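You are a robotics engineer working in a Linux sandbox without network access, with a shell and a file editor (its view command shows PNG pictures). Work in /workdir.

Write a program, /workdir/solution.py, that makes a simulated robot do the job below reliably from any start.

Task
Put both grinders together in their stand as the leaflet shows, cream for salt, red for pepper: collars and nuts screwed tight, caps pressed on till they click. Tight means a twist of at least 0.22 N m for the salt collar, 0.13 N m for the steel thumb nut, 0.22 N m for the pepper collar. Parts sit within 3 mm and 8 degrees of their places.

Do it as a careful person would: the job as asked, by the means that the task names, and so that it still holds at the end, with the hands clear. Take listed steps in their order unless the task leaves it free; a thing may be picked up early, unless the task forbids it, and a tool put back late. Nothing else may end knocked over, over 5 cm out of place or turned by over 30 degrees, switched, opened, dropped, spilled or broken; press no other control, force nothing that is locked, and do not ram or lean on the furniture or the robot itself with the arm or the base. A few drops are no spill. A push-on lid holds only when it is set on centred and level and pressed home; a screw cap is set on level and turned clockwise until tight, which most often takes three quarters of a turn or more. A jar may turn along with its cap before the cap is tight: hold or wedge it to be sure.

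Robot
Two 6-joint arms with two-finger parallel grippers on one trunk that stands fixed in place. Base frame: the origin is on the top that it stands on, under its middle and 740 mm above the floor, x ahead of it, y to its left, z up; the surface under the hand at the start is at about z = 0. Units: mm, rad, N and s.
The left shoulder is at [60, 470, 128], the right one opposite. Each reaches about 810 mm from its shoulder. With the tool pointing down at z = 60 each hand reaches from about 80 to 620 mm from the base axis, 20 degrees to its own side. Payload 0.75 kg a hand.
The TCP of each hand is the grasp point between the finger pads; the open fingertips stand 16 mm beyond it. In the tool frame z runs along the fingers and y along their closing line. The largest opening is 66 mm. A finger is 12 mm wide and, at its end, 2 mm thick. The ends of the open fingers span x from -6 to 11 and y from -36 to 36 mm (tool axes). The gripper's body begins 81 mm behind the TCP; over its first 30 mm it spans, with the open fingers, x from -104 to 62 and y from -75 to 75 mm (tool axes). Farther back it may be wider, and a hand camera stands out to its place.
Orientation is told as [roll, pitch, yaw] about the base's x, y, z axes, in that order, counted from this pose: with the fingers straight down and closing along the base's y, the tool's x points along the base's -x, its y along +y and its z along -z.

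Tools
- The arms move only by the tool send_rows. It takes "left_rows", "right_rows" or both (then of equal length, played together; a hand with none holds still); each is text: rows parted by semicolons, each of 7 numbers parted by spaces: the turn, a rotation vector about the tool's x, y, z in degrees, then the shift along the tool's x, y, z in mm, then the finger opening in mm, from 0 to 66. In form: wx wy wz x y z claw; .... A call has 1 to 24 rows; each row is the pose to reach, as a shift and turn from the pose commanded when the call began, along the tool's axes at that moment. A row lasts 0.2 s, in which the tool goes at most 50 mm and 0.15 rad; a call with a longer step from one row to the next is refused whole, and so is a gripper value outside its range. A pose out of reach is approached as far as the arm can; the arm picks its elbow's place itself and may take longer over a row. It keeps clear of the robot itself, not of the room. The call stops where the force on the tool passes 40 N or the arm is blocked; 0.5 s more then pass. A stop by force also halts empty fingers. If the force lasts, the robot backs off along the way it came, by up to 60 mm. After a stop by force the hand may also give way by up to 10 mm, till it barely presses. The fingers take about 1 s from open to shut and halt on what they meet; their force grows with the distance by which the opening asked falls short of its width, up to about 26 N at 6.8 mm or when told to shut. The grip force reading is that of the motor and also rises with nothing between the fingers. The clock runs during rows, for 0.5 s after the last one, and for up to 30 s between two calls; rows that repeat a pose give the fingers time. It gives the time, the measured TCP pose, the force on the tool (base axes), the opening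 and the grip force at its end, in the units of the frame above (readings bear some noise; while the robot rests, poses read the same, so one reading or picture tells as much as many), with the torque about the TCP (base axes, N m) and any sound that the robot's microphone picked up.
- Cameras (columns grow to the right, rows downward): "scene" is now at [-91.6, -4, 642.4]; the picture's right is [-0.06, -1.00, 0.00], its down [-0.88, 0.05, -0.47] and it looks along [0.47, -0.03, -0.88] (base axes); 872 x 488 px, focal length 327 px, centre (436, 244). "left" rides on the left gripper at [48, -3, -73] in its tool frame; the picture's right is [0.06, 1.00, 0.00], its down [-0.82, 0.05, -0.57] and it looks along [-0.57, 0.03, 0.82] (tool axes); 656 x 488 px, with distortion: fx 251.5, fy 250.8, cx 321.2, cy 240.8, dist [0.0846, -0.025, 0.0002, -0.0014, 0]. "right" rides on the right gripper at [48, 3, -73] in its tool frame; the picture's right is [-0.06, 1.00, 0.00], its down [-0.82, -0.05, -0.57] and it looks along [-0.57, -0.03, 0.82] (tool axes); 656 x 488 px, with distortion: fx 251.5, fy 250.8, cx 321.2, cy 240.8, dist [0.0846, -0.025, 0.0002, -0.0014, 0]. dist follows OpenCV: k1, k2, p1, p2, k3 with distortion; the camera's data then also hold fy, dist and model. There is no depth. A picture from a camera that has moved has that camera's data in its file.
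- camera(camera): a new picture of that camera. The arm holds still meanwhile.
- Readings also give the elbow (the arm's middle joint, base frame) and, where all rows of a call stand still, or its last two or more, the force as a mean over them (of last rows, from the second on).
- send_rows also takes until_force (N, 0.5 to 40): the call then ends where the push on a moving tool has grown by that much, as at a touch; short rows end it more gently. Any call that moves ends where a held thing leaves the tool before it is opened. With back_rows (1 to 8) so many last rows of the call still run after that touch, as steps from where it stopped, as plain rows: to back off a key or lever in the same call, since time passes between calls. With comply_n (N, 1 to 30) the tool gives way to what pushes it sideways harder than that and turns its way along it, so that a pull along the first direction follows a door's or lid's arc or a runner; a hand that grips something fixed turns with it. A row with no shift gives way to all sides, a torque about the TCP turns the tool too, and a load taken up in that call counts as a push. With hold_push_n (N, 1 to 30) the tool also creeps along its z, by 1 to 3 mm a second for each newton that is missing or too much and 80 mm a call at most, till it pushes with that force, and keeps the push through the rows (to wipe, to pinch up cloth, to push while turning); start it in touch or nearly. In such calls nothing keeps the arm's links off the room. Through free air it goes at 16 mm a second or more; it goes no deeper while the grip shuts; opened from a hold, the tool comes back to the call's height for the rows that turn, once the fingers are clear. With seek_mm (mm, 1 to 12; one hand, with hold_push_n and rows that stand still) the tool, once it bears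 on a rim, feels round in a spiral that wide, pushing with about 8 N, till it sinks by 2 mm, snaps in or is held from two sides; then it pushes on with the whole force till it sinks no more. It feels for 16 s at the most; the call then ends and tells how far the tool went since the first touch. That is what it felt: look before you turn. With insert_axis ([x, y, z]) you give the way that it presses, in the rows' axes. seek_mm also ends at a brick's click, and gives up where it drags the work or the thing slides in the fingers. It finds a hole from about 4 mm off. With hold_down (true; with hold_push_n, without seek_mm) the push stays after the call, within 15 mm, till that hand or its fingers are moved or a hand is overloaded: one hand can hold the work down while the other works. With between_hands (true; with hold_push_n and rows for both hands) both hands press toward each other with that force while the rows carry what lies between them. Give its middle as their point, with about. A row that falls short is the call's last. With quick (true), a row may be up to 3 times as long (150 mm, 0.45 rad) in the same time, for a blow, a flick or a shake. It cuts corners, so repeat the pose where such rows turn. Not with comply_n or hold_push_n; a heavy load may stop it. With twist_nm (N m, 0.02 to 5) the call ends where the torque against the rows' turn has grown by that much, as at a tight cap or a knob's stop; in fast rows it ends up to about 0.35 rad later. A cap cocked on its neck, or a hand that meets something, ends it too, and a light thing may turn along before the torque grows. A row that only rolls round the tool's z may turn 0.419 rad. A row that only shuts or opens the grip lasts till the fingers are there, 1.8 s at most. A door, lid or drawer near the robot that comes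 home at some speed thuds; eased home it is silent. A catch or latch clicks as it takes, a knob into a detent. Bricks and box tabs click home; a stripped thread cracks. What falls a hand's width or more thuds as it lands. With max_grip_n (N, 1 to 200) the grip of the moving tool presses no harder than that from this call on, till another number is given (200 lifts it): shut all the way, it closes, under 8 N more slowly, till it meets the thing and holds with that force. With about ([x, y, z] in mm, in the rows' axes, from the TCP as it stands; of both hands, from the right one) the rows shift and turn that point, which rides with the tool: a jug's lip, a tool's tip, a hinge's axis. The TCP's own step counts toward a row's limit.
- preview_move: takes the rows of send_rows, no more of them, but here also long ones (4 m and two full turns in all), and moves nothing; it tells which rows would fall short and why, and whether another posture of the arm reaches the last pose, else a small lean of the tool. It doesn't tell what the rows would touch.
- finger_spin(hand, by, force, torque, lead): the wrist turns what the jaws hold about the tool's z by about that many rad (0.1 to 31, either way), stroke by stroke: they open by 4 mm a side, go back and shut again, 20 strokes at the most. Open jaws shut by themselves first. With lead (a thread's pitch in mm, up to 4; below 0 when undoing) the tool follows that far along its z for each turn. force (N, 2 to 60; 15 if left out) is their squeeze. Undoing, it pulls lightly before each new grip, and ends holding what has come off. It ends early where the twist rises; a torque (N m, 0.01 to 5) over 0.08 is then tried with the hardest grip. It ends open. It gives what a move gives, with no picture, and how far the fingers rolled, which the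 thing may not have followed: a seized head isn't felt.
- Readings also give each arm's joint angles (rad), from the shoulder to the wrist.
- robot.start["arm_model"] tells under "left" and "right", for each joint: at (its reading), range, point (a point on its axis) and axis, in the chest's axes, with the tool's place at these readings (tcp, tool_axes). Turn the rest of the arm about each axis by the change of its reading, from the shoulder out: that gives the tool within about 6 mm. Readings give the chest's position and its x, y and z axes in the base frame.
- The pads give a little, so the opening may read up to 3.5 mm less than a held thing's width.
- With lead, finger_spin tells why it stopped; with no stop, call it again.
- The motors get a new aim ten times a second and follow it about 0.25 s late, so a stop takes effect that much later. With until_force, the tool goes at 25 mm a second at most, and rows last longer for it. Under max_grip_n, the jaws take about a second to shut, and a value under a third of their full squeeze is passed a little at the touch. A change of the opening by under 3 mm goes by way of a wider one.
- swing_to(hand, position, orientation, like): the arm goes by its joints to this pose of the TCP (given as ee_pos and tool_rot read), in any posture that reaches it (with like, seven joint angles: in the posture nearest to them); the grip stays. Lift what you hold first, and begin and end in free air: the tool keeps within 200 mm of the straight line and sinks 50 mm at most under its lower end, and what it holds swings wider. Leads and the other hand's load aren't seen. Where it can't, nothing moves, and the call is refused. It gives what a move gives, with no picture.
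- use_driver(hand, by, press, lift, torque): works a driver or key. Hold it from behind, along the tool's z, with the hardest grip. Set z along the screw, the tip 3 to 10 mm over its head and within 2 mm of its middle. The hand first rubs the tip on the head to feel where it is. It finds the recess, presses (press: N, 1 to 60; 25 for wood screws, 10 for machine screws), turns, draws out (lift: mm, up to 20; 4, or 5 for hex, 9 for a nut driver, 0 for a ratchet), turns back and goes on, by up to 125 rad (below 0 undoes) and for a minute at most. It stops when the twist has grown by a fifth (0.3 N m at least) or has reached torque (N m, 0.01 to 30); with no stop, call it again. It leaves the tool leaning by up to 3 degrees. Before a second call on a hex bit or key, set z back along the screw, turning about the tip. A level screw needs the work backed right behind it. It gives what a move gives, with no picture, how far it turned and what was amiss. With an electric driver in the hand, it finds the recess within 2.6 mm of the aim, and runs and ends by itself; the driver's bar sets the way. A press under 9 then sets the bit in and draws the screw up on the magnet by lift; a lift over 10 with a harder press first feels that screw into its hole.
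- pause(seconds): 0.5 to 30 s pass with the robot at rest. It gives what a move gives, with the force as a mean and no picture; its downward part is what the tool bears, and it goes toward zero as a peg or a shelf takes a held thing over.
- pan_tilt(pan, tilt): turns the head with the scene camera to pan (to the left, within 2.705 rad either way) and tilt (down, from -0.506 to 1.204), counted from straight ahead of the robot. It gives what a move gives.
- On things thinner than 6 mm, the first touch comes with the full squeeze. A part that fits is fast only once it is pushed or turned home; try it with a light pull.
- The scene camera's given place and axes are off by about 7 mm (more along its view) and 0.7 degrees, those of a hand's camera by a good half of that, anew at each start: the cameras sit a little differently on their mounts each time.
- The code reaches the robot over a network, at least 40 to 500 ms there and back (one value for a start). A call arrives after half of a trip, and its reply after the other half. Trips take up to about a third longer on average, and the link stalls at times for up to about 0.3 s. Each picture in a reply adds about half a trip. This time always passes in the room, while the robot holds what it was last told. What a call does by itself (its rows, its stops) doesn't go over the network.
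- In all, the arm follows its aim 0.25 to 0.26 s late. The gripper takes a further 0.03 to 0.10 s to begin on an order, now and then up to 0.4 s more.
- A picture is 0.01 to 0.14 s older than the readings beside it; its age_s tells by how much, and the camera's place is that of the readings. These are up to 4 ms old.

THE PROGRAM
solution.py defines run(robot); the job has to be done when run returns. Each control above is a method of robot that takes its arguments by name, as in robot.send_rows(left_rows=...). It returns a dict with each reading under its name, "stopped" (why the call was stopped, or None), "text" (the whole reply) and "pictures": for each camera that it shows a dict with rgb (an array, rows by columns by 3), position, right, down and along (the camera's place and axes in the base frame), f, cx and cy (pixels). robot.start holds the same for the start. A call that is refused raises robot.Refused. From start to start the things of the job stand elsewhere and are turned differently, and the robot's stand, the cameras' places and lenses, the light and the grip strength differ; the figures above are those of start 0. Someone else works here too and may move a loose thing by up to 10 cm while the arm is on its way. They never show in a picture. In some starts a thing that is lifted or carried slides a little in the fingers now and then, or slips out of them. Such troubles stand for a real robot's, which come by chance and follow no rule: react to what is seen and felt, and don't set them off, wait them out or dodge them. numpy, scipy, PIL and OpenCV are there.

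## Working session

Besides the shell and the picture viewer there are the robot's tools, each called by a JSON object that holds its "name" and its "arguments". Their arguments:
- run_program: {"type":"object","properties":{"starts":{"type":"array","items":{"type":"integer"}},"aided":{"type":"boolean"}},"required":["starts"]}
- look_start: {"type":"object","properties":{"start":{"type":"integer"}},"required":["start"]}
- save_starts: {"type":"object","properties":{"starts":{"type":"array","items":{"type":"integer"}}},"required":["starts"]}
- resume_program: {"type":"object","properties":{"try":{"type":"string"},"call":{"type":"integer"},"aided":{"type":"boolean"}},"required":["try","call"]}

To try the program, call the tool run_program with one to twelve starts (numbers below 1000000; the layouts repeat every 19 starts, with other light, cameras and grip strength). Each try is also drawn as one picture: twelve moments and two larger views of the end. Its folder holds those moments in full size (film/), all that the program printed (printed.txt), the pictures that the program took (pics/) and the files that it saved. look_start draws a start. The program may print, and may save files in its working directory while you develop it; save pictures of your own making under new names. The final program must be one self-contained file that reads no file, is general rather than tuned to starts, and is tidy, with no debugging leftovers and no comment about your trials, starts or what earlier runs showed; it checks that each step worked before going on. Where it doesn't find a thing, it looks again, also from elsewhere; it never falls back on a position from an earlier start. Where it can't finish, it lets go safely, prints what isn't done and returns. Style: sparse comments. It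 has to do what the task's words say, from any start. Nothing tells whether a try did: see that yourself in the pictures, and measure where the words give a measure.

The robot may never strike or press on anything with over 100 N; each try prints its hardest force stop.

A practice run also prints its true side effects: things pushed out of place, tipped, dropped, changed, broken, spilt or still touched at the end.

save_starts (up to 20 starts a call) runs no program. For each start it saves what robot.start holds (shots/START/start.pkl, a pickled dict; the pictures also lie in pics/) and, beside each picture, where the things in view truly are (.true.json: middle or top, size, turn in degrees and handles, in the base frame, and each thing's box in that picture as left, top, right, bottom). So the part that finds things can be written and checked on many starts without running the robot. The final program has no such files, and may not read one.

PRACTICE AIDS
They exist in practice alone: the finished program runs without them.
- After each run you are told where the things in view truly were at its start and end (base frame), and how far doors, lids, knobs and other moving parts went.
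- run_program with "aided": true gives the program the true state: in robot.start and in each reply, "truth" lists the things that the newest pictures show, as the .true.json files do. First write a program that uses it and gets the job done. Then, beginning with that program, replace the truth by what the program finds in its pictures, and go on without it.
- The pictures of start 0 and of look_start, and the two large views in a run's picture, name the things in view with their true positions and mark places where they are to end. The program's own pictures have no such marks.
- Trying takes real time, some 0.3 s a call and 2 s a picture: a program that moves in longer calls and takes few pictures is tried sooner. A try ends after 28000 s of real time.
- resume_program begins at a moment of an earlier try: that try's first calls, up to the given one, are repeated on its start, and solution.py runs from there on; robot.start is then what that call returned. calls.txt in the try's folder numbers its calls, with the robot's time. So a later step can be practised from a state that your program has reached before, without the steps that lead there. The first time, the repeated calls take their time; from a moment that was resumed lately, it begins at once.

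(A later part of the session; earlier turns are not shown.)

```bash
cd /workdir; cat src/b_arm.py
```

```text
class Failed(Exception):
    """A step could not be done."""


def upright(position, yaw=0.):
    return pose(position, turn(Z * yaw) @ DOWN)


def yaw_of(T):
    return float(np.arctan2(-T[1, 0], -T[0, 0]))


class Arm:
    """One arm, moved in true coordinates."""

    JOINTS = [0, 1, 3, 4, 5, 6]
    PLAY = np.array([2, 9, 5, 1.5, 2, 2]) * 1e-3    # a joint trails its command by this much
    SLACK = np.array([3, 4, 1, .7, .7, 5]) * 1e-3     # least move worth turning a joint round for
    GIVE = np.array([2.5, 2.5, 2.5, 10, 10, 0]) * 1e-3   # rad per N m
    # Spread of the errors: joint zeros, bending, tool shift and turn, base shift.
    DOUBT = np.r_[.015, [.03] * 5, .003, .003, .02, .02, [.7] * 3, [.005] * 3, [1.5] * 3]

    def __init__(self, robot, name):
        self.robot, self.name, self.side = robot, name, 1 if name == 'left' else -1
        model, chest = robot.start['arm_model'][name], np.array(robot.start['chest position'])
        self.zero = np.array(model['at'])[self.JOINTS]
        self.limits = np.array(model['range'])[self.JOINTS]
        self.axes = np.array([axis / norm(axis) for axis in np.array(model['axis'])[self.JOINTS]])
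        self.points = np.array(model['point'])[self.JOINTS] + chest
        self.shoulder = self.points[1]
        self.rest = pose(model['tcp'] + chest, Rotation.from_matrix(np.array(model['tool_axes']).T).as_matrix())
        self.given_mount = self.mount = pose(MOUNTS[name][0], Rotation.from_matrix(MOUNTS[name][1]).as_matrix())
        self.error = np.zeros(len(self.DOUBT))
        self.bias = np.zeros(6)
        self.adrift = True
        self.way = np.ones(6)
        self.opening = 66.
        self.held, self.span = None, 0.
        self.clicked = False
        self.read(robot.start)
        self.command = self.q.copy()

    def chain(self, q):
        """Joint axes, points on them and the tool's pose at these joint angles."""
        T, axes, points = np.eye(4), [], []
        for axis, point, angle in zip(self.axes, self.points, q - self.zero):
            axes.append(T[:3, :3] @ axis)
            points.append(apply(T, point))
            R = turn(axis * angle)
            T = T @ pose(point - R @ point, R)
        return np.array(axes), np.array(points), T @ self.rest

    def jacobian(self, q, at):
        axes, points, _ = self.chain(q)
        return np.r_[np.cross(axes, at - points).T, axes.T]

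    def moments(self, q):
        """Rough moment of the arm's weight about each joint, in N m."""
        axes, points, T = self.chain(q)
        masses = np.array([(points[1] + points[2]) / 2, (points[2] + points[4]) / 2, .55 * points[4] + .45 * T[:3, 3]])
        weights = np.array([[0, 0, 0], [8, 7, 9], [0, 7, 9], [0, 0, 9], [0, 0, 9], [0, 0, 0]]) * 1e-3
        return (np.cross(masses - points[:, None], -Z) * axes[:, None] * weights[..., None]).sum((1, 2))

    def true(self, q):
        """Where the tool truly is when the joints read q."""
        e = self.error
        T = self.chain(q + e[:6] + np.r_[0, e[6:10], 0] * self.moments(q))[2]
        return shifted(T @ pose(e[10:13], turn(e[13:16])), e[16:])

    def joints(self, reading):
        q = self.angles.copy()
        for _ in range(3):
            T = self.chain(q)[2]
            q += np.linalg.solve(self.jacobian(q, T[:3, 3]), gap(reading, T))
        return q

    def solve(self, goal, q, free=np.ones(6, bool), rounds=2):
        """Joint readings for this tool pose; with joints kept still, it leans about the fingertips or the held part's foot."""
        q, weights = q.copy(), np.array([1, 1, 1, 10, 10, 10])
        tips = pose((2, 0, TIP) if self.held is None else self.held.at)
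        for _ in range(rounds):
            T = self.true(q) @ tips
            J = self.jacobian(q, T[:3, 3])[:, free]
            q[free] += np.clip(np.linalg.lstsq(J * weights[:, None], gap(goal @ tips, T) * weights, rcond=None)[0], -.5, .5)
        return q

    def read(self, reply):
        self.angles = np.array(reply[self.name + '_joint angles'])[self.JOINTS]
        R = Rotation.from_euler('xyz', reply[self.name + '_tool_rot']).as_matrix() @ DOWN
        self.q = self.joints(pose(reply[self.name + '_ee_pos'], R))
        self.width = reply[self.name + '_grip_width']
        self.force = np.array(reply[self.name + '_ft_force'])
        self.twist = -R[:, 2] @ reply[self.name + '_torque']
        self.torque = np.array(reply[self.name + '_torque'])  # D
        self.stopped = reply.get('stopped') or ''
        self.clicked |= bool(re.search('heard:.*(snap|click)', reply.get('text', '')))

    def call(self, control, **arguments):
        try:
            self.read(control(**arguments))
        except self.robot.Refused as why:
            self.adrift = True
            raise Failed(f'a move of the {self.name} arm was refused: {why}')

    @property
    def T(self):
        return self.true(self.q)

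    @property
    def lost(self):
        """Whether the held part has left the fingers."""
        return self.held is not None and self.width < self.span - 4

    def look(self):
        view = View(self.robot.camera(camera=self.name)['pictures'][self.name])
        self.q = view.q = self.joints(view.given @ inverse(self.given_mount))
        view.arm = self
        view.mask_fingers(self.mount, self.width)
        view.T = self.T @ self.mount
        return view

    def lag(self, q, way):
        return self.GIVE * self.moments(q) * [0, 1, 1, 1, 0, 0] - self.PLAY * way + self.bias

    def send(self, commands, **options):
        """Plays joint commands as rows; tells whether they ran to their end."""
        for first in range(0, len(commands), 24):
            origin, rows = inverse(self.chain(self.command)[2]), []
            for self.command in commands[first:first + 24]:
                step = origin @ self.chain(self.command)[2]
                rows.append(' '.join(f'{v:.4f}' for v in (*np.degrees(turn_of(step[:3, :3])), *step[:3, 3], self.opening)))
            if not self.play(rows, **options):
                return False
        return True

    def play(self, rows, **options):
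        self.call(self.robot.send_rows, **{self.name + '_rows': '; '.join(rows)}, **options)
        stopped = self.stopped
        trace(self, 'send', len(rows), stopped)  # D
        if stopped: note('STOP', stopped[:90], 'F', self.force, 'T', self.torque * 100)  # D
        if self.lost:
            self.adrift = True
            raise Failed(f'the {self.held.kind} slipped out of the fingers')
        if stopped:
            self.relax()
            self.stopped = stopped
            if not options:
                raise Failed(f'the {self.name} arm was stopped')
        return not stopped

    def go(self, *goals, step=34., free=None, **options):
        """Moves along straight lines through these poses, leading each joint by its play."""
        T, q, path = self.T, self.q, []
        for goal in goals:
            way = gap(goal, T)
            n = int(np.ceil(max(norm(way[:3]) / step, norm(way[3:]) / .115, 1e-6)))
            shares = list(np.arange(1, n + 1) / n)
            moving = np.ones(6, bool) if free is None else np.isin(np.arange(6), free)
            if goal is goals[-1]:
                if norm(way[:3]) > 8 * n:
                    shares[-1:] = 1 - .4 / n, 1 - .12 / n, 1
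                if free is None:
                    moving[:2] = abs(self.solve(goal, q) - q)[:2] > self.SLACK[:2]
            for share in shares:
                q = self.solve(moved(T, share * way), q, moving)
                path.append(q)
            T = goal
        before = stands = self.q
        command, commands = self.command, []
        rest = np.clip(self.q - self.command - self.lag(self.q, self.way), -.008, .008)
        for q in path:
            onward = (q - stands) * self.way > 0
            turns = abs(q - stands) > np.where(onward, 3e-4, self.SLACK)
            rest *= np.where(turns, onward * np.exp(-abs(q - stands) / .15), 1)
            self.way = np.where(turns, np.sign(q - stands), self.way)
            stands = np.where(turns, q, stands)
            last, command = command, np.where(turns, q - self.lag(q, self.way) - rest, command)
            jump = gap(self.chain(command)[2], self.chain(last)[2])
            commands += list(np.linspace(last, command, 2 + int(max(norm(jump[:3]) / 46, norm(jump[3:]) / .14)))[1:])
        arrived = self.send(commands, **options)
        note('  go', gap(self.T, goals[-1]) * [1, 1, 1, 57, 57, 57], 'dq', (self.q - stands) * 1e3, 'F', self.force, len(commands))  # D
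        if arrived:
            self.bias += .15 * np.clip(self.q - stands, -.008, .008) * (abs(stands - before) > .06)
        return arrived

    def swing(self, goal, lead=1, near=None):
        """Goes by the joints, to a posture near the present or the given one; this also tells the exact command again."""
        q = self.solve(goal, self.q if near is None else near, rounds=10)
        self.way = lead * np.sign(q - self.q)
        self.command, self.adrift = q - self.lag(q, self.way), False
        T = self.chain(self.command)[2]
        self.call(self.robot.swing_to, hand=self.name, position=T[:3, 3].tolist(), like=np.insert(self.command, 2, 0).tolist(),
                  orientation=Rotation.from_matrix(T[:3, :3] @ DOWN).as_euler('xyz').tolist())
        trace(self, 'swing', 0, None)  # D

    def roll(self, angle, step, **options):
        """Turns about the tool's z alone, clockwise from above; tells whether the twist stopped it."""
        n = int(np.clip(np.ceil(abs(angle) / step), 1, 24))
        sense = np.sign(self.axes[5] @ self.rest[:3, 2]) * np.sign(angle)
        self.command, self.way[5] = self.command + np.eye(6)[5] * sense * abs(angle), sense
        self.play([f'0 0 {np.degrees(angle) * (i + 1) / n:.3f} 0 0 0 {self.opening:.1f}' for i in range(n)], **options)
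        return 'torque grew' in self.stopped

    def bear(self, push, rounds):
        """Pushes straight down on what the tool touches."""
        for _ in range(rounds):
            lacking = np.clip(Z * push - self.force, -14, 14)
            if norm(lacking) < 1 + .08 * push:
                break
            torques = -self.jacobian(self.q, apply(self.T, Z * TIP))[:3].T @ lacking * 1e-3
            before, self.way = self.way, np.where(abs(torques) > .7, np.sign(torques), self.way)
            step = self.GIVE * torques + .7 * self.PLAY * (self.way - before)
            self.send([self.command + share * step for share in (.5, 1)])
            note('  bear', self.force, 'for', push, apply(self.T, Z * TIP))  # D

    def relax(self):
        """Takes the load off and learns the command again."""
        self.swing(self.T, 0)

    def take(self, part):
        self.held, self.span = part.carried(inverse(self.T)), self.width

    def grip(self, opening):
        self.opening = float(np.clip(opening, 0, 66))
        self.send([self.command])

    def loosen(self, room):
        """Lets go of the held part, leaving the fingers free on both sides."""
        self.relax()
        if not self.opening:
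            self.held, shut = None, self.width
            self.grip(shut + room)
            if self.width < self.opening - 2.5:
                note('wedged', self.width, self.opening)  # D
                self.grip((shut + self.width) / 2)
                self.go(shifted(self.T, -6 * self.T[:3, 2]))
                self.grip(shut + room)

    def home(self, level):
        return np.array([190, 240 * self.side, level])

    def tucked(self, goal):
        """Whether the elbow stays near the robot at this pose; the room beside it is not in view."""
        elbow = self.chain(self.solve(goal, self.q, rounds=8))[1][2]
        return self.side * (elbow - self.shoulder)[1] < 140

    def bearing(self, point):
        """Direction from the shoulder to the point, as a yaw."""
        x, y, _ = point - self.shoulder
        return float(np.arctan2(y, x))

    def reaches(self, *goals):
        if not all(map(self.tucked, goals)):
            return False
        origin, rows, q = inverse(self.chain(self.command)[2]), [], self.q
        for goal in goals:
            q = self.solve(goal, q, rounds=8)
            if norm(gap(goal, self.true(q))[:3]) > 1 or (q < self.limits[:, 0] + .03).any() or (q > self.limits[:, 1] - .03).any():
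                return False
            step = origin @ self.chain(q)[2]
            rows.append(' '.join(f'{v:.3f}' for v in (*np.degrees(turn_of(step[:3, :3])), *step[:3, 3], self.opening)))
        text = self.robot.preview_move(**{self.name + '_rows': '; '.join(rows)})['text']
        if 'fall short' in text: note('preview', goals[-1][:3, 3], yaw_of(goals[-1]), text[28:200])  # D
        return 'fall short' not in text


def calibrate(arms, views, marks):
    """Fits the arms' errors and the landmarks' places to the views; returns each sighting's arm, mark and miss."""
    n = len(Arm.DOUBT)
    first = np.array([mark.at[:2] for mark in marks]).ravel()
    prior = 1 / np.r_[np.tile(Arm.DOUBT, len(arms)), [12.] * len(first)] ** 2
    for reach, depth in ((36, 14), (8, 3), (3, 1.5), (2, 1)):
        sightings = []
        for view in views:
            for i, mark in enumerate(marks):
                middle = mark.point(mark.height / 2)
                if norm(middle - view.eye) < 340 and view.shows(view.project(middle)):
                    seen, score, information = sight([view], mark, reach, depth, [m for m in marks if m is not mark])
                    if score > .4:
                        R, ray = view.T[:3, :3], (middle - view.eye) / norm(middle - view.eye)
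                        spread = np.linalg.inv(information + 1e-3 * np.eye(3)) + .04 * np.eye(3) + 2 * np.outer(ray, ray)
                        sightings.append((view, i, apply(inverse(view.T), seen.point(mark.height / 2)), R.T @ np.linalg.inv(spread) @ R))
        for scale in (100, 30, 10, 5, 3, 3)[0 if depth > 3 else 2:]:
            state = np.r_[np.concatenate([arm.error for arm in arms]), np.array([mark.at[:2] for mark in marks]).ravel() - first]
            H, b, misses = np.diag(prior), -prior * state, []
            for view, i, local, weight in sightings:
                arm, point, R = view.arm, apply(view.T, local), view.T[:3, :3]
                tool, J, k = view.T @ inverse(arm.mount), arm.jacobian(view.q, point)[:3], arms.index(arm) * n
                A = np.zeros((3, len(prior)))
                A[:, k:k + n] = np.c_[J, J[:, 1:5] * arm.moments(view.q)[1:5], tool[:3, :3],
                                      np.cross(tool[:3, :3].T, point - tool[:3, 3]).T, np.eye(3)]
                A[:2, len(arms) * n + 2 * i:][:, :2] = -np.eye(2)
                miss, W = marks[i].point(marks[i].height / 2) - point, R @ weight @ R.T
                misses.append(np.sqrt(miss @ W @ miss))
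                W = W / (1 + (misses[-1] / scale) ** 2)
                H, b = H + A.T @ W @ A, b + A.T @ W @ miss
            step = np.linalg.solve(H, b)
            for k, arm in enumerate(arms):
                arm.error = arm.error + step[k * n:k * n + n]
            for mark, shift in zip(marks, step[len(arms) * n:].reshape(-1, 2)):
                mark.at[:2] += shift
            for view in views:
                view.T = view.arm.true(view.q) @ view.arm.mount
    return [(view.arm, marks[i], miss) for (view, i, _, _), miss in zip(sightings, misses)]
```

```bash
cd /workdir; sed -n 1,400p src/c_job.py
```

```text
ORDER = ['jar', 'seal', 'collar', 'spring', 'ring', 'cone', 'head', 'washer', 'nut', 'cap']
TRAY, RIBS, PLATE, WELLS_APART = 4., 11., 12., 104.
# Height of the fingertips over a held part's foot, and the opening that then reads.
HOLD = dict(jar=44, seal=-2, collar=1, spring=2, ring=7, cone=6, head=14, washer=-1.3, nut=2, cap=6)
WIDTH = dict(jar=51, seal=46.4, collar=49.5, spring=10.5, ring=28.3, cone=15.2, head=49.3, washer=16, nut=19.6, cap=39.3)
# Where a part sits between the fingers, along the tool's x; screwed ones sit on the wrist's axis.
PAD = dict(collar=-.7, nut=-.7, seal=3, washer=3)
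# Heights over the jar's foot at which a part's foot meets its guide, is past it, rests when set on, and belongs.
ENTRY = dict(jar=16, seal=77, collar=78, spring=125, ring=87, cone=125, head=125, washer=125, nut=126, cap=121)
PAST = dict(jar=5, seal=66.5, collar=74.5, spring=90, ring=84.6, cone=98, head=85, washer=121, nut=125.3, cap=120)
SEAT = dict(jar=0, seal=62, collar=66, spring=82.5, ring=82.5, cone=92.5, head=83, washer=114, nut=118, cap=114)
REST = dict(SEAT, seal=63, collar=72.5, washer=119, nut=123.8, cap=117)
# Twist for tightening, in N m, and the most strokes that screwing down may take.
TIGHTEN = dict(collar=(.27, 12), nut=(.17, 28))
PUSH = 28
SWEEP = 1.45
SHOULDER, WRIST = (1,), (3, 4)
PROBES = (0, 0, 0, 0, .8, -.8, 0, 1.3, -1.3, 0, .8, -.8, 2, -2)


class Grinder:
    """One set of parts with the arm that builds it."""

    def __init__(self, name, colour, arm):
        self.name, self.arm, self.well = name, arm, None
        hues = dict(jar=name, seal='orange', collar=colour, head=colour, cap=colour)
        self.blank = {kind: Body(kind, hues.get(kind, 'grey')) for kind in ORDER}
        self.stack, self.loose, self.spots, self.shunned = [], {}, [], []
        self.pending = None     # the part that is set on but not yet found to sit right
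        self.levels = []        # the pending part's heights as measured so far
        self.hint = None        # where a missing part was last
        self.posture = None     # the joint angles to return to while the hand lies level

    def guides(self):
        """The parts that the next one is centred on."""
        kinds = ('collar', 'head') if len(self.stack) > 2 else ('jar',)
        return [body for body in self.stack if body.kind in kinds] or [self.well]

    def crown(self):
        """What shows best of the grinder from above."""
        return [self.well, *(body for body in self.stack if body.radius > 20)][-1]

    def parts(self):
        return [body for body in (self.well, *self.stack, self.pending) if body is not None]

    def point(self, height):
        """On the grinder's axis, this far over the jar's foot."""
        return np.r_[self.well.at[:2], PLATE + height]

    def top(self):
        return max(body.at[2] + body.height for body in self.parts()) - PLATE

    def shift(self, shift):
        for body in self.parts():
            body.at[:2] += shift[:2]

    def level(self):
        """Height of the pending part's foot over the jar's."""
        return self.pending.at[2] - PLATE

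    def threaded(self):
        """Whether the pending part has been seen to go down its thread."""
        kind = self.pending.kind
        return kind in TIGHTEN and sum(level < REST[kind] - 1.2 for level in self.levels) > 1

    def foot(self):
        """The held part's foot, counted from the jar's."""
        return apply(self.arm.T, self.arm.held.at) - self.point(0)

    def field(self):
        """Corners of this arm's half of the table."""
        return ((0, 20), (350, 440)) if self.arm.side > 0 else ((0, -440), (350, -20))


class Job:
    def __init__(self, robot):
        self.robot = robot
        self.grinders = [Grinder('salt', 'cream', Arm(robot, 'left')), Grinder('pepper', 'red', Arm(robot, 'right'))]

    def bodies(self, *but):
        return [body for g in self.grinders for body in (*g.parts(), *g.loose.values()) if body not in but]

    def other(self, g):
        return next(each for each in self.grinders if each is not g)

    def plate(self):
        """The stand's plate, whose lettering can pass for small parts."""
        return [Body('plate', 'wood', g.well.at) for g in self.grinders]

    # Finding things

    def survey(self):
        """Finds the cameras' mounts, the arms' errors, the stand and the parts."""
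        for g in self.grinders:
            arm = g.arm
            for x, y in ((200, 250), (140, 280), (240, 300)):
                arm.swing(upright((x, y * arm.side, 220)))
                arm.mount, found = find_mount(arm.look(), arm.given_mount, arm.width)
                note('mount', gap(arm.mount, arm.given_mount), found)  # D
                if found > .6:
                    break
            else:
                raise Failed(f'the {arm.name} camera does not show its fingers')
        picture = self.robot.start['pictures']['scene']
        for attempt in range(4):
            if self.overview(View(picture)) and self.tour():
                return
            for g in self.grinders:
                g.arm.go(upright((310, (280 + 20 * attempt) * g.arm.side, 250)))
            picture = self.robot.camera(camera='scene')['pictures']['scene']
        raise Failed('the stand and the parts cannot be made out')

    def overview(self, scene):
        """Rough places of the wells and the large parts."""
        wells = self.pair([search([scene], Body('well', 'wood'), (50, -200), (350, 200), [0])] * 2, .25)
        for g, well in zip(self.grinders, wells):
            g.well, g.loose = well.copy(well.at * [1, 1, 0]), {}
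            large = [g.blank[kind] for kind in ('collar', 'head', 'seal', 'cap', 'ring')]
            for _, body in identify([scene], large, *g.field(), [TRAY], wells):
                if body:
                    g.loose[body.kind] = body.copy([*body.at[:2], RIBS if body.kind == 'seal' else TRAY])
        return wells and all(len(g.loose) > 2 for g in self.grinders)

    @staticmethod
    def pair(found, least):
        """The best two finds that stand as the stand's wells do, left one first."""
        pairs = [(s + t, [a, b]) for s, a in found[0] for t, b in found[1]
                 if min(s, t) > least and abs(norm((a.at - b.at)[:2]) - WELLS_APART) < 9 and a.at[1] > b.at[1]]
        return max(pairs, key=lambda item: item[0], default=(0, []))[1]

    def tour(self):
        """Looks at trays and stand from many postures; tells whether the pictures agree."""
        views = []
        for g in self.grinders:
            arm, side = g.arm, g.arm.side
            tray, stand = np.mean([body.at for body in g.loose.values()], 0) * [1, 1, 0], g.well.at
            for at, yaw in ((tray + [40, 10 * side, 170], 0), (tray + [-80, 0, 140], 0), (tray + [-60, -10 * side, 150], -1.3),
                            (tray + [-85, -60 * side, 120], 0), (stand + [0, -40 * side, 150], -1.2),
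                            (stand + [20, -20 * side, 110], -.3), (stand + [10, 0, 190], .3), (tray + [10, -20 * side, 140], .7)):
                arm.go(upright(at, yaw * side))
                views.append(arm.look())
            arm.go(upright(tray + [0, 30 * side, 170]))
        for g in self.grinders:
            g.arm.error[:] = 0
        for view in views:
            view.T = view.arm.true(view.q) @ view.arm.mount
        sightings = calibrate([g.arm for g in self.grinders], views, self.bodies())
        for view in views: snap(view, self.bodies(), 'survey')  # D
        for g in self.grinders:
            marks = [mark for arm, mark, miss in sightings if arm is g.arm and miss < 6]
            note('calibration', len(marks), marks.count(g.well), np.array(sorted(m for a, _, m in sightings if a is g.arm))[::-4], np.degrees(g.arm.error[:6]))  # D
            if len(marks) < 12 or marks.count(g.well) < 3:
                return False
        for g in self.grinders:
            mine = [view for view in views if view.arm is g.arm and abs(view.eye[1]) > 130]
            g.loose = {body.kind: body for body in self.confirmed(mine, g.loose.values())}
            rest = [g.blank[kind] for kind in ORDER if kind not in g.loose]
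            for score, body in identify(mine, rest, *g.field(), [TRAY, RIBS], self.bodies() + self.plate()):
                if body:
                    g.loose[body.kind] = self.settled(body)
                    note(body.kind, body.at, score)  # D
            g.spots = [body.at.copy() for body in g.loose.values() if body.radius > 12 and body.kind != 'seal']
        return True

    def confirmed(self, views, bodies):
        """Those of the bodies that the views show in their places."""
        scores = [sight(views, body, 2, others=self.bodies(body))[1] for body in bodies]
        note('confirmed', [(body.kind, round(float(score), 2)) for body, score in zip(bodies, scores)])  # D
        return [body for body, score in zip(bodies, scores) if score > .42]

    @staticmethod
    def settled(body):
        """The body standing upright on the nearest level that can bear it."""
        z = body.at[2]
        return body.copy([*body.at[:2], RIBS if z > 7.5 and HOLD[body.kind] < 0 else TRAY if z > 1.2 else 0], Z)

    def views_of(self, arm, places, level):
        """Pictures from above these places, or from as near as the arm gets."""
        views, home = [], arm.home(level)
        for x, y in places:
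            wish = np.array([np.clip(x, 90, 300), np.clip(y * arm.side, -40, 380) * arm.side, level])
            goals = (upright(wish + share * (home - wish)) for share in (0, .2, .4, .7))
            self.travel(arm, next((goal for goal in goals if arm.reaches(goal)), upright(home)))
            views.append(arm.look())
        return views

    def candidates(self, g, kind):
        """Yields places where the part may stand: as last seen, round about there, then anywhere on this side."""
        arm, blank = g.arm, g.blank[kind]
        if kind in g.loose:
            yield g.loose[kind]
            g.hint = g.loose.pop(kind).at[:2]
        areas = [(*g.field(), grid([110, 240], np.array([110, 220, 330]) * arm.side), [])]
        if g.hint is not None:
            places = g.hint + np.array([[50, 45], [-40, 45], [-40, -45], [50, -45]])
            areas.insert(0, (g.hint - 125, g.hint + 125, places, self.plate()))
        for low, high, places, barred in areas:
            views = self.views_of(arm, places, 150 if blank.radius < 12 else 190)
            others = self.confirmed(views, list(g.loose.values())) + self.bodies(*g.loose.values())
            found = search(views, blank, low, high, [TRAY, RIBS] if HOLD[kind] < 0 else [TRAY], others + barred)
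            note('find', kind, [(round(float(s), 2), b.at) for s, b in found])  # D
            for view in views: snap(view, [b for _, b in found], 'find_' + kind)  # D
            yield from (self.settled(body) for score, body in found[:3] if score > .3)

    def find_stand(self, g):
        """Searches for the stand, with what is in it, round its last place; returns how far it has moved."""
        idle = self.other(g)
        middle = np.mean([each.well.at[:2] for each in self.grinders], 0)
        crowns, views, found = [each.crown() for each in self.grinders], [], []
        self.park(g)
        for shifts in ([(-30, 50), (60, 30)], [(-70, -10), (20, -20), (110, -10)]):
            if not found:
                views += self.views_of(idle.arm, middle + np.array(shifts) * [1, idle.arm.side], 140 + max(crown.at[2] for crown in crowns))
                found = self.pair([search(views, crown, crown.at[:2] - 125, crown.at[:2] + 125, [crown.at[2]]) for crown in crowns], .3)
                note('find stand', [b.at for b in found], 'was', [b.at for b in crowns])  # D
                for view in views: snap(view, found, 'find_stand')  # D
        shifts = [seen.at - crown.at for crown, seen in zip(crowns, found)]
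        for each, shift in zip(self.grinders, shifts):
            each.shift(shift)
        self.park(idle)
        if not found:
            raise Failed('the stand cannot be found')
        return max(norm(shift[:2]) for shift in shifts)

    # Moving

    def travel(self, arm, goal):
        """Goes to the goal over whatever stands on the way."""
        if arm.adrift:
            arm.relax()
        a, b = arm.T[:3, 3], goal[:3, 3]
        room = 22 + (TIP if arm.held is None else max(TIP, arm.held.at[2]))
        low = level = room + max([15.] + [body.at[2] + body.height for g in self.grinders if g.arm is arm for body in g.loose.values()])
        for body in self.bodies():
            share = np.clip((body.at - a)[:2] @ (b - a)[:2] / max((b - a)[:2] @ (b - a)[:2], 1), 0, 1)
            if norm((a + share * (b - a) - body.at)[:2]) < body.radius + 70:
                level = max(level, room + body.at[2] + body.height)

        def climb(T):
            """The way up to the level; close to the shoulder it leads by the tray's middle."""
            if T[2, 3] > level - 5:
                return []
            top = shifted(T, Z * (level - T[2, 3]))
            return [top] if arm.tucked(top) else [shifted(T, Z * max(low - T[2, 3], 0)), pose(arm.home(level), T[:3, :3])]

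        arm.go(*climb(arm.T), *climb(goal)[::-1], goal)

    def park(self, g):
        self.travel(g.arm, upright(g.arm.home(150)))

    @staticmethod
    def aim(arm, foot, yaw=0.):
        """Tool pose that holds the part upright with its foot here."""
        R = turn(Z * yaw) @ DOWN
        R = onto(R @ arm.held.axis, Z) @ R
        return pose(foot - R @ arm.held.at, R)

    def lower(self, arm, base, heights, yaw=0., push=6, free=None):
        """Takes the held part down through these heights over the base; tells whether something bears it."""
        for height in heights:
            arm.go(self.aim(arm, base + Z * height, yaw), free=free)
            foot = apply(arm.T, arm.held.at) - base
            note('   foot', foot, 'for', height, 'F', arm.force[2])  # D
            if arm.force[2] > push and foot[2] > height or foot[2] > height + 6:
                return True
        return False

    # Picking up

    def clearance(self, T, opening, part):
        """Least gap between the hand at this pose and the things round the part."""
        corners = FINGER[[1, 2, 7, 0, 1]] + Y * (opening / 2 + 2)
        points = np.concatenate([np.linspace(a, b, 10) for a, b in zip(corners, corners[1:])])
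        points = apply(T, np.r_[points, points * [1, -1, 1], grid([-20, 30], [-70, 70], [-78]), [[62, 0, -65]]])
        gaps = [np.maximum(norm((points - body.at)[:, :2], axis=1) - outer, points[:, 2] - body.at[2] - top).min()
                for body in self.bodies(part) for _, outer, _, top in body.tubes]
        return min(gaps)

    @staticmethod
    def hold(part, yaw):
        """Height for the fingertips over the part's foot; they pass under it only beside its ribs."""
        if HOLD[part.kind] > 0:
            return HOLD[part.kind]
        if part.at[2] != RIBS:
            return -.3
        beside = abs(yaw) < .45 or part.kind == 'seal' and not .6 < abs(yaw) < 1.45
        return HOLD[part.kind] if beside else .6

    def grasp(self, part, R):
        """Tool pose that has the part between the fingertips."""
        height = self.hold(part, yaw_of(R)) + 3 + 5 * norm(np.cross(R[:, 2], part.axis))
        return pose(part.point(height) - R @ [PAD.get(part.kind, 1.5), 0, TIP - 3], R)

    def plan(self, g, part, opening):
        """The tool's turn for the best grasp within reach, if there is one."""
        arm, options = g.arm, []
        for yaw in np.radians(np.arange(-105, 106, 15)):
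            for lean in (0, .2, .35, .5) if np.cos(yaw - arm.bearing(part.at)) > .85 else (0,):
                T = self.grasp(part, onto(Z, part.axis) @ turn(Z * yaw) @ DOWN @ turn(Y * lean))
                cost = abs(yaw + .1 * arm.side) + 10 * lean + max(8 - self.clearance(T, opening, part), 0)
                cost += .5 * (self.hold(part, yaw) - HOLD[part.kind]) + sum(1.5 for bad in g.shunned if abs(yaw - bad) < .5)
                options.append((cost, len(options), T))
        for _, _, T in sorted(options):
            if arm.reaches(shifted(T, Z * 70), shifted(T, [-2, 4 * arm.side, -3])):
                return T[:3, :3]

    def pick(self, g, kind):
        """Ends with the part held squarely, by way of the tray where only a slanted grasp reaches it."""
        for _ in range(3):
            self.seize(g, kind)
            if np.arccos(-g.arm.held.axis[2]) < (.1 if kind in TIGHTEN else .4):
                return
            self.set_down(g)
        raise Failed(f'the {kind} cannot be held squarely')

    def approach(self, g, kind, opening):
        """Ends with the open hand over the part; returns the part as seen from there and the tool's turn."""
        arm = g.arm
        for part in self.candidates(g, kind):
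            R = self.plan(g, part, opening)
            if R is None:
                continue
            arm.opening = 66
            # The spring's outline is true only along its axis.
            aside = -40 * R[:, 0] * (kind == 'spring')
            self.travel(arm, shifted(self.grasp(part, R), aside + Z * (part.height - HOLD[kind] + 28)))
            view = arm.look()
            seen, score, _ = sight([view], part, 14, .5, self.bodies(part))
            note('pick', g.name, kind, part.at, seen.at - part.at, score, 'yaw', yaw_of(R), 'lean', np.arccos(-R[2, 2]))  # D
            snap(view, [seen], 'over_' + kind)  # D
            if score > (.33 if kind in ('jar', 'spring') else .42):
                g.loose[kind] = seen.copy([*seen.at[:2], part.at[2]])
                return g.loose[kind], R
        raise Failed(f'the {kind} cannot be found within reach')

    def seize(self, g, kind):
        arm, opening = g.arm, min(2 * g.blank[kind].radius + 13, 66)
        part, R = self.approach(g, kind, opening)
        goal = self.grasp(part, R)
        arm.opening = opening
        arm.go(*[shifted(goal, Z * 30)] * (kind == 'spring'), shifted(goal, Z * 7))
        arm.go(goal)
        if gap(arm.T, goal)[2] > 1.2:
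            arm.go(goal)
        if norm(gap(goal, arm.T)[:2]) > 1.2:
            arm.go(shifted(goal, Z * gap(arm.T, goal)[2]), free=WRIST)
        miss = gap(arm.T, goal)[:3]  # D
        arm.grip(0)
        if not WIDTH[kind] - 1.5 < arm.width < 1.045 * WIDTH[kind] + 1:
            note('bad grip', arm.width, miss)  # D
            snap(arm.look(), [part], 'bad_' + kind)  # D
            g.shunned.append(yaw_of(R))
            arm.grip(opening)
            raise Failed(f'the {kind} was not gripped well')
        seen, score = part, 0
        view = arm.look()
        if kind != 'spring':
            seen, score, _ = sight([view], part, 4, .5, self.bodies(part))
        arm.take(seen if score > .4 else part)
        arm.held.at[1] *= .5 * (score > .4)
        note('gripped', arm.width, 'miss', miss, 'seen', seen.at - part.at, 'in hand', arm.held.at, score)  # D
        snap(view, [arm.held.carried(arm.T)], 'grip_' + kind)  # D
        del g.loose[kind]

    def set_down(self, g):
        """Stands the held part on a free place of its tray."""
        arm = g.arm

        def room(spot):
            return min(norm((body.at - spot)[:2]) - body.radius for body in self.bodies())

        places = [(spot, yaw) for spot in sorted(g.spots, key=room, reverse=True) for yaw in (0, -.8 * arm.side, .8 * arm.side)]
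        for spot, yaw in places:
            if room(spot) > arm.held.radius + 8 and arm.reaches(self.aim(arm, spot + Z * 60, yaw), self.aim(arm, spot, yaw)):
                break
        else:
            raise Failed(f'there is no room to put the {arm.held.kind} down')
        self.travel(arm, self.aim(arm, spot + Z * 10, yaw))
        self.lower(arm, spot, np.arange(2, -14, -3), yaw, 3.5)
        part = arm.held.carried(arm.T)
        note('set down', part.at, spot)  # D
        g.loose[part.kind] = part.copy([*part.at[:2], TRAY], Z)
        self.release(arm)

    @staticmethod
    def release(arm):
        """Lets go and draws the fingers off the part."""
        arm.loosen(4 if arm.width < 18 else 7)
        arm.go(shifted(arm.T, -14 * arm.T[:3, 2]))

    # Putting together

    @staticmethod
    def in_hand(arm, view):
        """Notes how the held part has slid or tipped; of a small part only a clear slide can be told."""
        T = arm.T
        part, small = arm.held.carried(T), arm.held.radius < 12
        slides = grid([0], [0], np.r_[0, -6:-2:.5, 2.5:6.5:.5]) if small else grid(span(4, 1), [0], span(10, 1))
```

```bash
cd /workdir; sed -n 400,777p src/c_job.py
```

```text
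        slides = grid([0], [0], np.r_[0, -6:-2:.5, 2.5:6.5:.5]) if small else grid(span(4, 1), [0], span(10, 1))
        cost = .02 * abs(slides[:, 0]) + (.02 if small else .008) * abs(slides[:, 2])
        slides, options = slides @ T[:3, :3].T, []
        for tilt in span(.48, .08) if part.kind == 'seal' else [0]:
            tipped = part.copy(axis=turn(T[:3, 1] * tilt) @ part.axis)
            scores = match([view], [tipped], slides) - cost - .2 * abs(tilt)
            options.append((scores.max(), tipped.copy(part.at + slides[scores.argmax()])))
        part = max(options, key=lambda option: option[0])[1]
        (part,), score, _ = fit([view], [part], (.6, .6, .01 if small else .5), 1e-4 if small else .02)
        arm.held = part.carried(inverse(T))
        _S['held'] = score  # D

    @staticmethod
    def locate(view, bodies, reach, depth, others):
        """How far the bodies stand from where they are thought to be, and how well they show."""
        step = 1.5 if depth else .7
        shifts = grid(span(reach, step), span(reach, step), span(depth, step))
        start = shifts[np.argmax(match([view], bodies, shifts, others) - .03 * (shifts ** 2).sum(1) / reach ** 2)]
        seen, found, _ = fit([view], bodies, (reach / 2, reach / 2, .3 + depth / 2), others=others, start=start, reaches=(2, 2, 1.5, 1.5))
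        return seen[0].at - bodies[0].at, found

    def inspect(self, g, reach):
        """Measures the held part and the grinder in one picture; returns how well the grinder shows."""
        arm, guides, view = g.arm, g.guides(), g.arm.look()
        if arm.held.kind != 'spring':
            self.in_hand(arm, view)
        shift, found = self.locate(view, guides, reach, 0, [arm.held.carried(arm.T)] + self.bodies(*guides))
        tag = 'far' if reach > 5 else 'near'  # D
        note('inspect', tag, arm.width, 'in hand', arm.held.at, arm.held.axis, _S.get('held', 0), 'target', shift, found)  # D
        snap(view, [arm.held.carried(arm.T), *[b.copy(b.at + shift) for b in guides]], tag + '_' + arm.held.kind, self.bodies(*guides))  # D
        if found > .35:
            g.shift(shift)
        return found

    def hover(self, g):
        """Carries the held part to where the grinder is seen to stand."""
        arm = g.arm
        aside = np.array([20, 55 * arm.side, 0]) * (arm.held.radius > 12)
        for _ in range(3):
            self.travel(arm, self.aim(arm, g.point(max(other.top() for other in self.grinders) + 20) + aside))
            if self.inspect(g, 13) > .35:
                return arm.go(*[self.aim(arm, g.point(height)) for height in (g.top() + 19, ENTRY[arm.held.kind] + 13)])
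            self.find_stand(g)
        raise Failed('the grinder is not where it seemed')

    def insert(self, g, kind):
        """Brings the held part down onto its seat, lifting and aiming anew wherever it catches."""
        arm, entry, doubted = g.arm, ENTRY[kind], False
        self.hover(g)
        for probe in PROBES:
            # The shoulder alone lowers the part, which keeps the other joints from slipping sideways.
            swing = arm.jacobian(arm.q, g.point(entry))[:3, 1]

            def target(level):
                return g.point(entry) + probe * arm.T[:3, 0] + swing / swing[2] * (level - entry)

            arm.go(self.aim(arm, target(entry + 6)))
            tilt = arm.held.axis[0]
            if self.inspect(g, 3) < (.2 if kind == 'jar' else .27) and not doubted:
                doubted = True
                self.hover(g)
                continue
            if kind == 'seal' and abs(tilt - arm.held.axis[0]) > .035:
                # The side that caught has been tipped up.
                probe = .8 * np.sign(tilt - arm.held.axis[0])
            for _ in range(3):
                goal = target(g.foot()[2])
                note('   off', apply(arm.T, arm.held.at) - goal, g.foot()[2], 'probe', probe)  # D
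                if norm(apply(arm.T, arm.held.at) - goal) < .7:
                    break
                arm.go(self.aim(arm, goal), free=WRIST)
            if not self.lower(arm, g.point(0), (entry - 3, entry - 7), free=SHOULDER):
                if g.foot()[2] > REST[kind] + 9:
                    arm.go(self.aim(arm, g.point(REST[kind] + 5)), until_force=14)
                if g.foot()[2] < REST[kind] + 10 and (kind != 'washer' or g.foot()[2] > REST[kind]):
                    depth = 4 if kind == 'washer' else 12
                    self.lower(arm, g.point(0), np.arange(min(g.foot()[2] - 3, REST[kind]), REST[kind] - depth, -3))
            note('peck', kind, g.foot(), 'rest', REST[kind])  # D
            if g.foot()[2] + min(arm.held.at[2] - TIP, 0) * (kind == 'seal') < PAST[kind]:
                break
            entry = min(g.foot()[2], ENTRY[kind])
        else:
            raise Failed(f'the {kind} does not go on')
        g.pending, g.levels = g.blank[kind].copy(g.point(REST[kind])), []
        if kind == 'cap' and not arm.clicked:
            arm.bear(15, 3)
        if kind == 'washer':
            # The fingers cannot open inside the head's rim, so the washer slides down the last of the shaft.
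            for _ in range(3):
                low = g.crown().point(g.crown().height)[2] + 2.3 - apply(arm.T, Z * TIP)[2]
                note('   tips', apply(arm.T, Z * TIP)[2] - PLATE)  # D
                if low < 1:
                    break
                arm.go(shifted(arm.T, Z * low), free=SHOULDER)

    def measure(self, g, view, depth):
        """Looks for the pending part within this depth of its level and notes that; tells whether it shows."""
        part, guides = g.pending, g.guides()
        others = self.bodies(*guides, part)
        shifts = grid(span(5.6, .8), span(5.6, .8), span(depth, .8))
        scores = match([view], [part], shifts, others + guides) + match([view], guides, shifts * [1, 1, 0], others + [part])
        best = shifts[np.argmax(scores - .002 * norm(shifts, axis=1))]
        seen, found, _ = fit([view], [part.copy(part.at + Z * best[2]), *guides], (3, 3, .3), others=others, start=best * [1, 1, 0])
        if found > .33:
            g.shift(seen[0].at - part.at)
        (seen,), score, _ = fit([view], seen[:1], (.4, .4, 3), .04, others=others + guides)
        note('measure', g.name, part.kind, seen.at - g.point(0), seen.axis, score, 'group', found, best, 'seat', SEAT[part.kind])  # D
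        snap(view, [seen], 'measure_' + part.kind, g.stack)  # D
        faint = part.kind in ('jar', 'spring')
        if score < (.36 if faint else .4 if part.kind in TIGHTEN else .45) or seen.at[2] - PLATE < SEAT[part.kind] - (4 if faint else 2.2):
            return False
        part.at[2] = seen.at[2]
        g.levels.append(g.level())
        return True

    def screw(self, g, kind):
        """Turns the part down its thread stroke by stroke, then tightens it; the push keeps the jar from turning."""
        arm, (twist, strokes) = g.arm, TIGHTEN[kind]
        stiff, last, low = False, False, 0
        for stroke in range(strokes):
            if stroke or arm.held is None:
                arm.loosen(7 if kind == 'nut' else 11)
                arm.roll(yaw_of(arm.T) - SWEEP, .41)
                self.measure(g, arm.look(), 4)
                if stroke > 7 and not g.threaded():
                    g.loose[kind], g.pending = g.pending, None
                    self.release(arm)
                    raise Failed(f'the {kind} does not take its thread')
                low += g.level() < SEAT[kind] + .5
                last = not last and (stiff and g.level() < SEAT[kind] + 2.5 or low > 2 * (kind == 'nut'))
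                if last and kind == 'nut':
                    return self.tighten(g)
                if not self.regrip(arm, g.pending.copy(g.point(max(g.level(), SEAT[kind]))), turn(Z * SWEEP) @ DOWN, cup=last):
                    last = False
                    continue
            start = yaw_of(arm.T)
            if last:
                arm.bear(PUSH, 7)
                note('tighten at', arm.force)  # D
                tight = arm.roll(.6, .025, twist_nm=twist)
                note('tighten', start - yaw_of(arm.T), g.foot(), 'F', arm.force, 'T', arm.torque * 100, arm.width, tight)  # D
                if tight or arm.twist > twist + .02:
                    return
            else:
                near = g.level() < SEAT[kind] + 2.5
                arm.bear(11 if near and kind == 'collar' else 8, 2)
                stiff = arm.roll(start + SWEEP, .13 if near else .25, twist_nm=.08)
                note('turn', start - yaw_of(arm.T), g.foot(), 'F', arm.force, 'T', arm.torque * 100, arm.width, stiff)  # D
        raise Failed(f'the {kind} does not get tight')

    def regrip(self, arm, part, R, cup=False):
        """Grips the screwed part again; held by its cup, the collar has the fingertips on its shoulder."""
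        goal = shifted(self.grasp(part, R), Z * (24 if cup else 3 if part.kind == 'collar' else 1))
        if not cup and arm.width < WIDTH[part.kind] + 4:
            arm.grip(WIDTH[part.kind] + 9)
        for _ in range(4):
            if norm(gap(goal, arm.T)[:3]) > 1:
                arm.go(goal)
        if cup:
            arm.grip(45.5)
            arm.go(shifted(goal, -Z * 11))
            note('cup', apply(arm.T, Z * TIP) - part.at, arm.force)  # D
        arm.grip(0)
        arm.take(part)
        note('regrip', arm.width, arm.held.at)  # D
        return abs(arm.width - (40 if cup else WIDTH[part.kind])) < 2.5

    def steady(self, g):
        """Grips the collar from the side, so that the grinder cannot turn."""
        arm, bodies = g.arm, [body.copy() for body in g.stack if body.radius > 25]
        R = turn(Z * arm.bearing(g.well.at)) @ DOWN @ turn(-Y * 1.48)
        collar = g.point(SEAT['collar'] + 9)

        def before(distance, rise=0):
            return pose(collar + Z * rise - R @ [3, 0, 8 + distance], R)

        arm.opening = 66
        self.park(g)
        g.posture = arm.q.copy()
        arm.swing(before(100, 80), near=np.r_[arm.q[:3], 0, -1, 0])
        for distance, reach in ((90, 15), (35, 6)):
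            arm.go(before(distance, distance / 4))
            view = arm.look()
            shift, found = self.locate(view, bodies, reach, .6 * reach, [])
            bodies = [body.copy(body.at + shift) for body in bodies]
            collar += shift
            note('steady', shift, found, arm.q)  # D
            snap(view, bodies, 'side')  # D
            if found < .25:
                raise Failed('the grinder does not show from the side')
        for _ in range(2):
            arm.go(before(0))
        arm.grip(0)
        note('steadied', arm.width, arm.force, gap(arm.T, before(0))[:3])  # D
        if not 47 < arm.width < 54:
            raise Failed('the collar was not gripped well')

    def tighten(self, g):
        """Tightens the nut with the idle hand, leaning it to reach, while the grinder's own hand steadies it."""
        self.release(g.arm)
        self.steady(g)
        checkpoint(self, g.name + 'steady')  # D
        arm, twist = self.other(g).arm, TIGHTEN['nut'][0]
        lean = np.arcsin(np.clip((norm((g.well.at - arm.shoulder)[:2]) - 530) / 150, 0, .7))
        R = turn(Z * arm.bearing(g.well.at)) @ DOWN @ turn(-Y * lean) @ turn(-Z * .3)
        bodies = [g.pending.copy(g.point(SEAT['nut'])), *g.guides()]
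        arm.opening = WIDTH['nut'] + 14
        self.travel(arm, shifted(self.grasp(bodies[0], R), Z * 25))
        for stroke in range(20):
            view = arm.look()
            shift, found = self.locate(view, bodies, 4 if stroke else 9, 3 if stroke else 6, [])
            note('over nut', shift, found, 'lean', lean, arm.q)  # D
            snap(view, [b.copy(b.at + shift) for b in bodies], 'lean')  # D
            if found > .3:
                bodies = [body.copy(body.at + shift) for body in bodies]
            elif not stroke:
                raise Failed('the nut does not show')
            tight = False
            if self.regrip(arm, bodies[0], R):
                arm.held = None
                tight = arm.roll(.65, .03, twist_nm=twist) or arm.twist > twist + .04
            note('tighten', turn_of(R.T @ arm.T[:3, :3])[2], 'F', arm.force, 'T', arm.twist * 100, arm.width, tight)  # D
            arm.loosen(7)
            _S['nut'] = bodies, R  # D
            if tight:
                return self.unhand(g)
            arm.roll(turn_of(arm.T[:3, :3].T @ R)[2], .41)
        raise Failed('the nut does not get tight')

    def unhand(self, g):
        """Takes both hands off a steadied grinder."""
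        arm, idle = g.arm, self.other(g)
        self.release(idle.arm)
        idle.arm.opening = 66
        self.park(idle)
        arm.loosen(20)
        back = shifted(arm.T, -45 * arm.T[:3, 2])
        arm.go(back, shifted(back, -45 * arm.T[:3, 2] + Z * 70))
        arm.swing(upright(arm.home(170)), near=g.posture)
        g.posture = None

    def press(self, g):
        """Presses the cap home with the closed fingertips."""
        arm, top = g.arm, REST['cap'] + g.pending.height

        def above(height):
            return upright(g.point(top + height + TIP) + X * 3)

        arm.go(shifted(arm.T, Z * max(above(14)[2, 3] - arm.T[2, 3], 0)), above(14))
        self.measure(g, arm.look(), 6)
        arm.grip(0)
        arm.go(above(4))
        arm.go(above(-3))
        for push in (12, 20, 26, 31):
            arm.bear(push, 2)
            note('press', push, apply(arm.T, Z * TIP) - g.point(0), arm.force, arm.clicked)  # D
            if arm.clicked:
                break
        arm.relax()

    def judge(self, g):
        """Looks from above what has become of the pending part; tells whether it sits in its place."""
        arm, part, kind, levels = g.arm, g.pending, g.pending.kind, []
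        height = max(g.top(), REST[kind] + part.height) + 30
        lift = shifted(arm.T, Z * max(PLATE + height - arm.T[2, 3], 0))
        arm.opening = 66
        for yaw, more in ((np.clip(yaw_of(lift), -1, 1), 0), (-.7 * arm.side, 10), (.5 * arm.side, 20)):
            arm.go(*[lift] * (not more), upright(g.point(height + more), yaw))
            part.at[2], view = PLATE + SEAT[kind] + 3, arm.look()
            if self.measure(g, view, 6 if not more else 10):
                levels.append(g.level())
                if g.level() - SEAT[kind] < (1.5 if kind == 'cap' else 2.4):
                    return True
        if levels:
            part.at[2] = PLATE + np.median(levels)
            if not g.threaded() and (kind not in ('collar', 'nut', 'cap') or g.level() > PAST[kind] + 1.5):
                g.loose[kind], g.pending = part, None
        elif kind == 'seal' and (cocked := self.cocked(g, view)):
            g.loose[kind], g.pending = cocked, None
        elif self.find_stand(g) > 4:
            return self.judge(g)
        elif not g.threaded():
            g.hint, g.pending = g.well.at[:2].copy(), None
        return False

    @staticmethod
    def cocked(g, view):
        """The seal as it hangs askew on the jar's neck, if it does."""
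        options, shifts = [], grid(span(4, 1), span(4, 1), span(6, 1))
        for tilt in grid(span(.45, .15), span(.45, .15), [0]):
            seal = g.pending.copy(g.point(72), turn(tilt) @ Z)
            scores = match([view], [seal], shifts)
            options.append((scores.max(), seal.copy(seal.at + shifts[scores.argmax()])))
        (seal,), score, _ = fit([view], [max(options, key=lambda option: option[0])[1]], (2, 2, 2), .1)
        note('cocked', seal.at - g.point(0), seal.axis, score)  # D
        return seal if score > .5 else None

    def recover(self, g, kind):
        """Frees the hand after a mishap and finds out whether the part is on the grinder."""
        arm = g.arm
        if g.posture is not None:
            self.unhand(g)
        if arm.lost:
            at, arm.held, arm.opening = apply(arm.T, arm.held.at), None, arm.span + 4
            g.hint = at[:2]
            if g.pending is None and norm((at - g.well.at)[:2]) < 15:
                g.pending, g.levels = g.blank[kind].copy(g.point(REST[kind])), []
        if g.pending is not None:
            self.release(arm)
            self.judge(g)
        elif arm.held is not None:
            self.set_down(g)

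    def mount(self, g, kind):
        """Does one step of the leaflet for one grinder."""
        g.shunned, g.hint, tight = [], None, kind not in TIGHTEN
        for attempt in range(6):
            try:
                if attempt:
                    self.recover(g, kind)
                if g.pending is None:
                    tight, g.arm.clicked = kind not in TIGHTEN, False
                    self.pick(g, kind)
                    self.insert(g, kind)
                    if kind in ('collar', 'nut', 'cap'): checkpoint(self, g.name + kind + 'down')  # D
                if not tight:
                    self.screw(g, kind)
                    tight = True
                if g.arm.held is not None:
                    self.release(g.arm)
                if kind == 'cap' and not g.arm.clicked:
                    self.press(g)
                if not self.judge(g):
                    tight, g.arm.clicked = kind not in TIGHTEN, False
                    raise Failed(f'the {kind} does not sit in its place')
                break
            except Failed as why:
                note('MISHAP', why)  # D
                trouble = why
        else:
            raise trouble
        g.stack.append(g.pending.copy(g.point(SEAT[kind])))
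        g.pending = None
        self.park(g)

    def withdraw(self):
        """Puts down what is still held and takes the hands away."""
        for g in self.grinders:
            for _ in range(2):
                try:
                    if g.posture is not None:
                        self.unhand(g)
                    elif g.arm.lost:
                        g.arm.held = None
                    elif g.pending is not None:
                        self.release(g.arm)
                    elif g.arm.held is not None:
                        self.set_down(g)
                    g.arm.opening = 66
                    self.park(g)
                    break
                except Failed as why:
                    print(f'While drawing back: {why}.')


def run(robot):
    job = Job(robot)
    try:
        job.survey()
        for kind in ORDER:
            for g in job.grinders:
                job.mount(g, kind)
    except Failed as why:
        print(f'Stopped: {why}.')
        job.withdraw()
    for g in job.grinders:
        missing = ORDER[len(g.stack):]
        print(f'The {g.name} grinder ' + (f'still lacks: {", ".join(missing)}.' if missing else 'is assembled.'))
```

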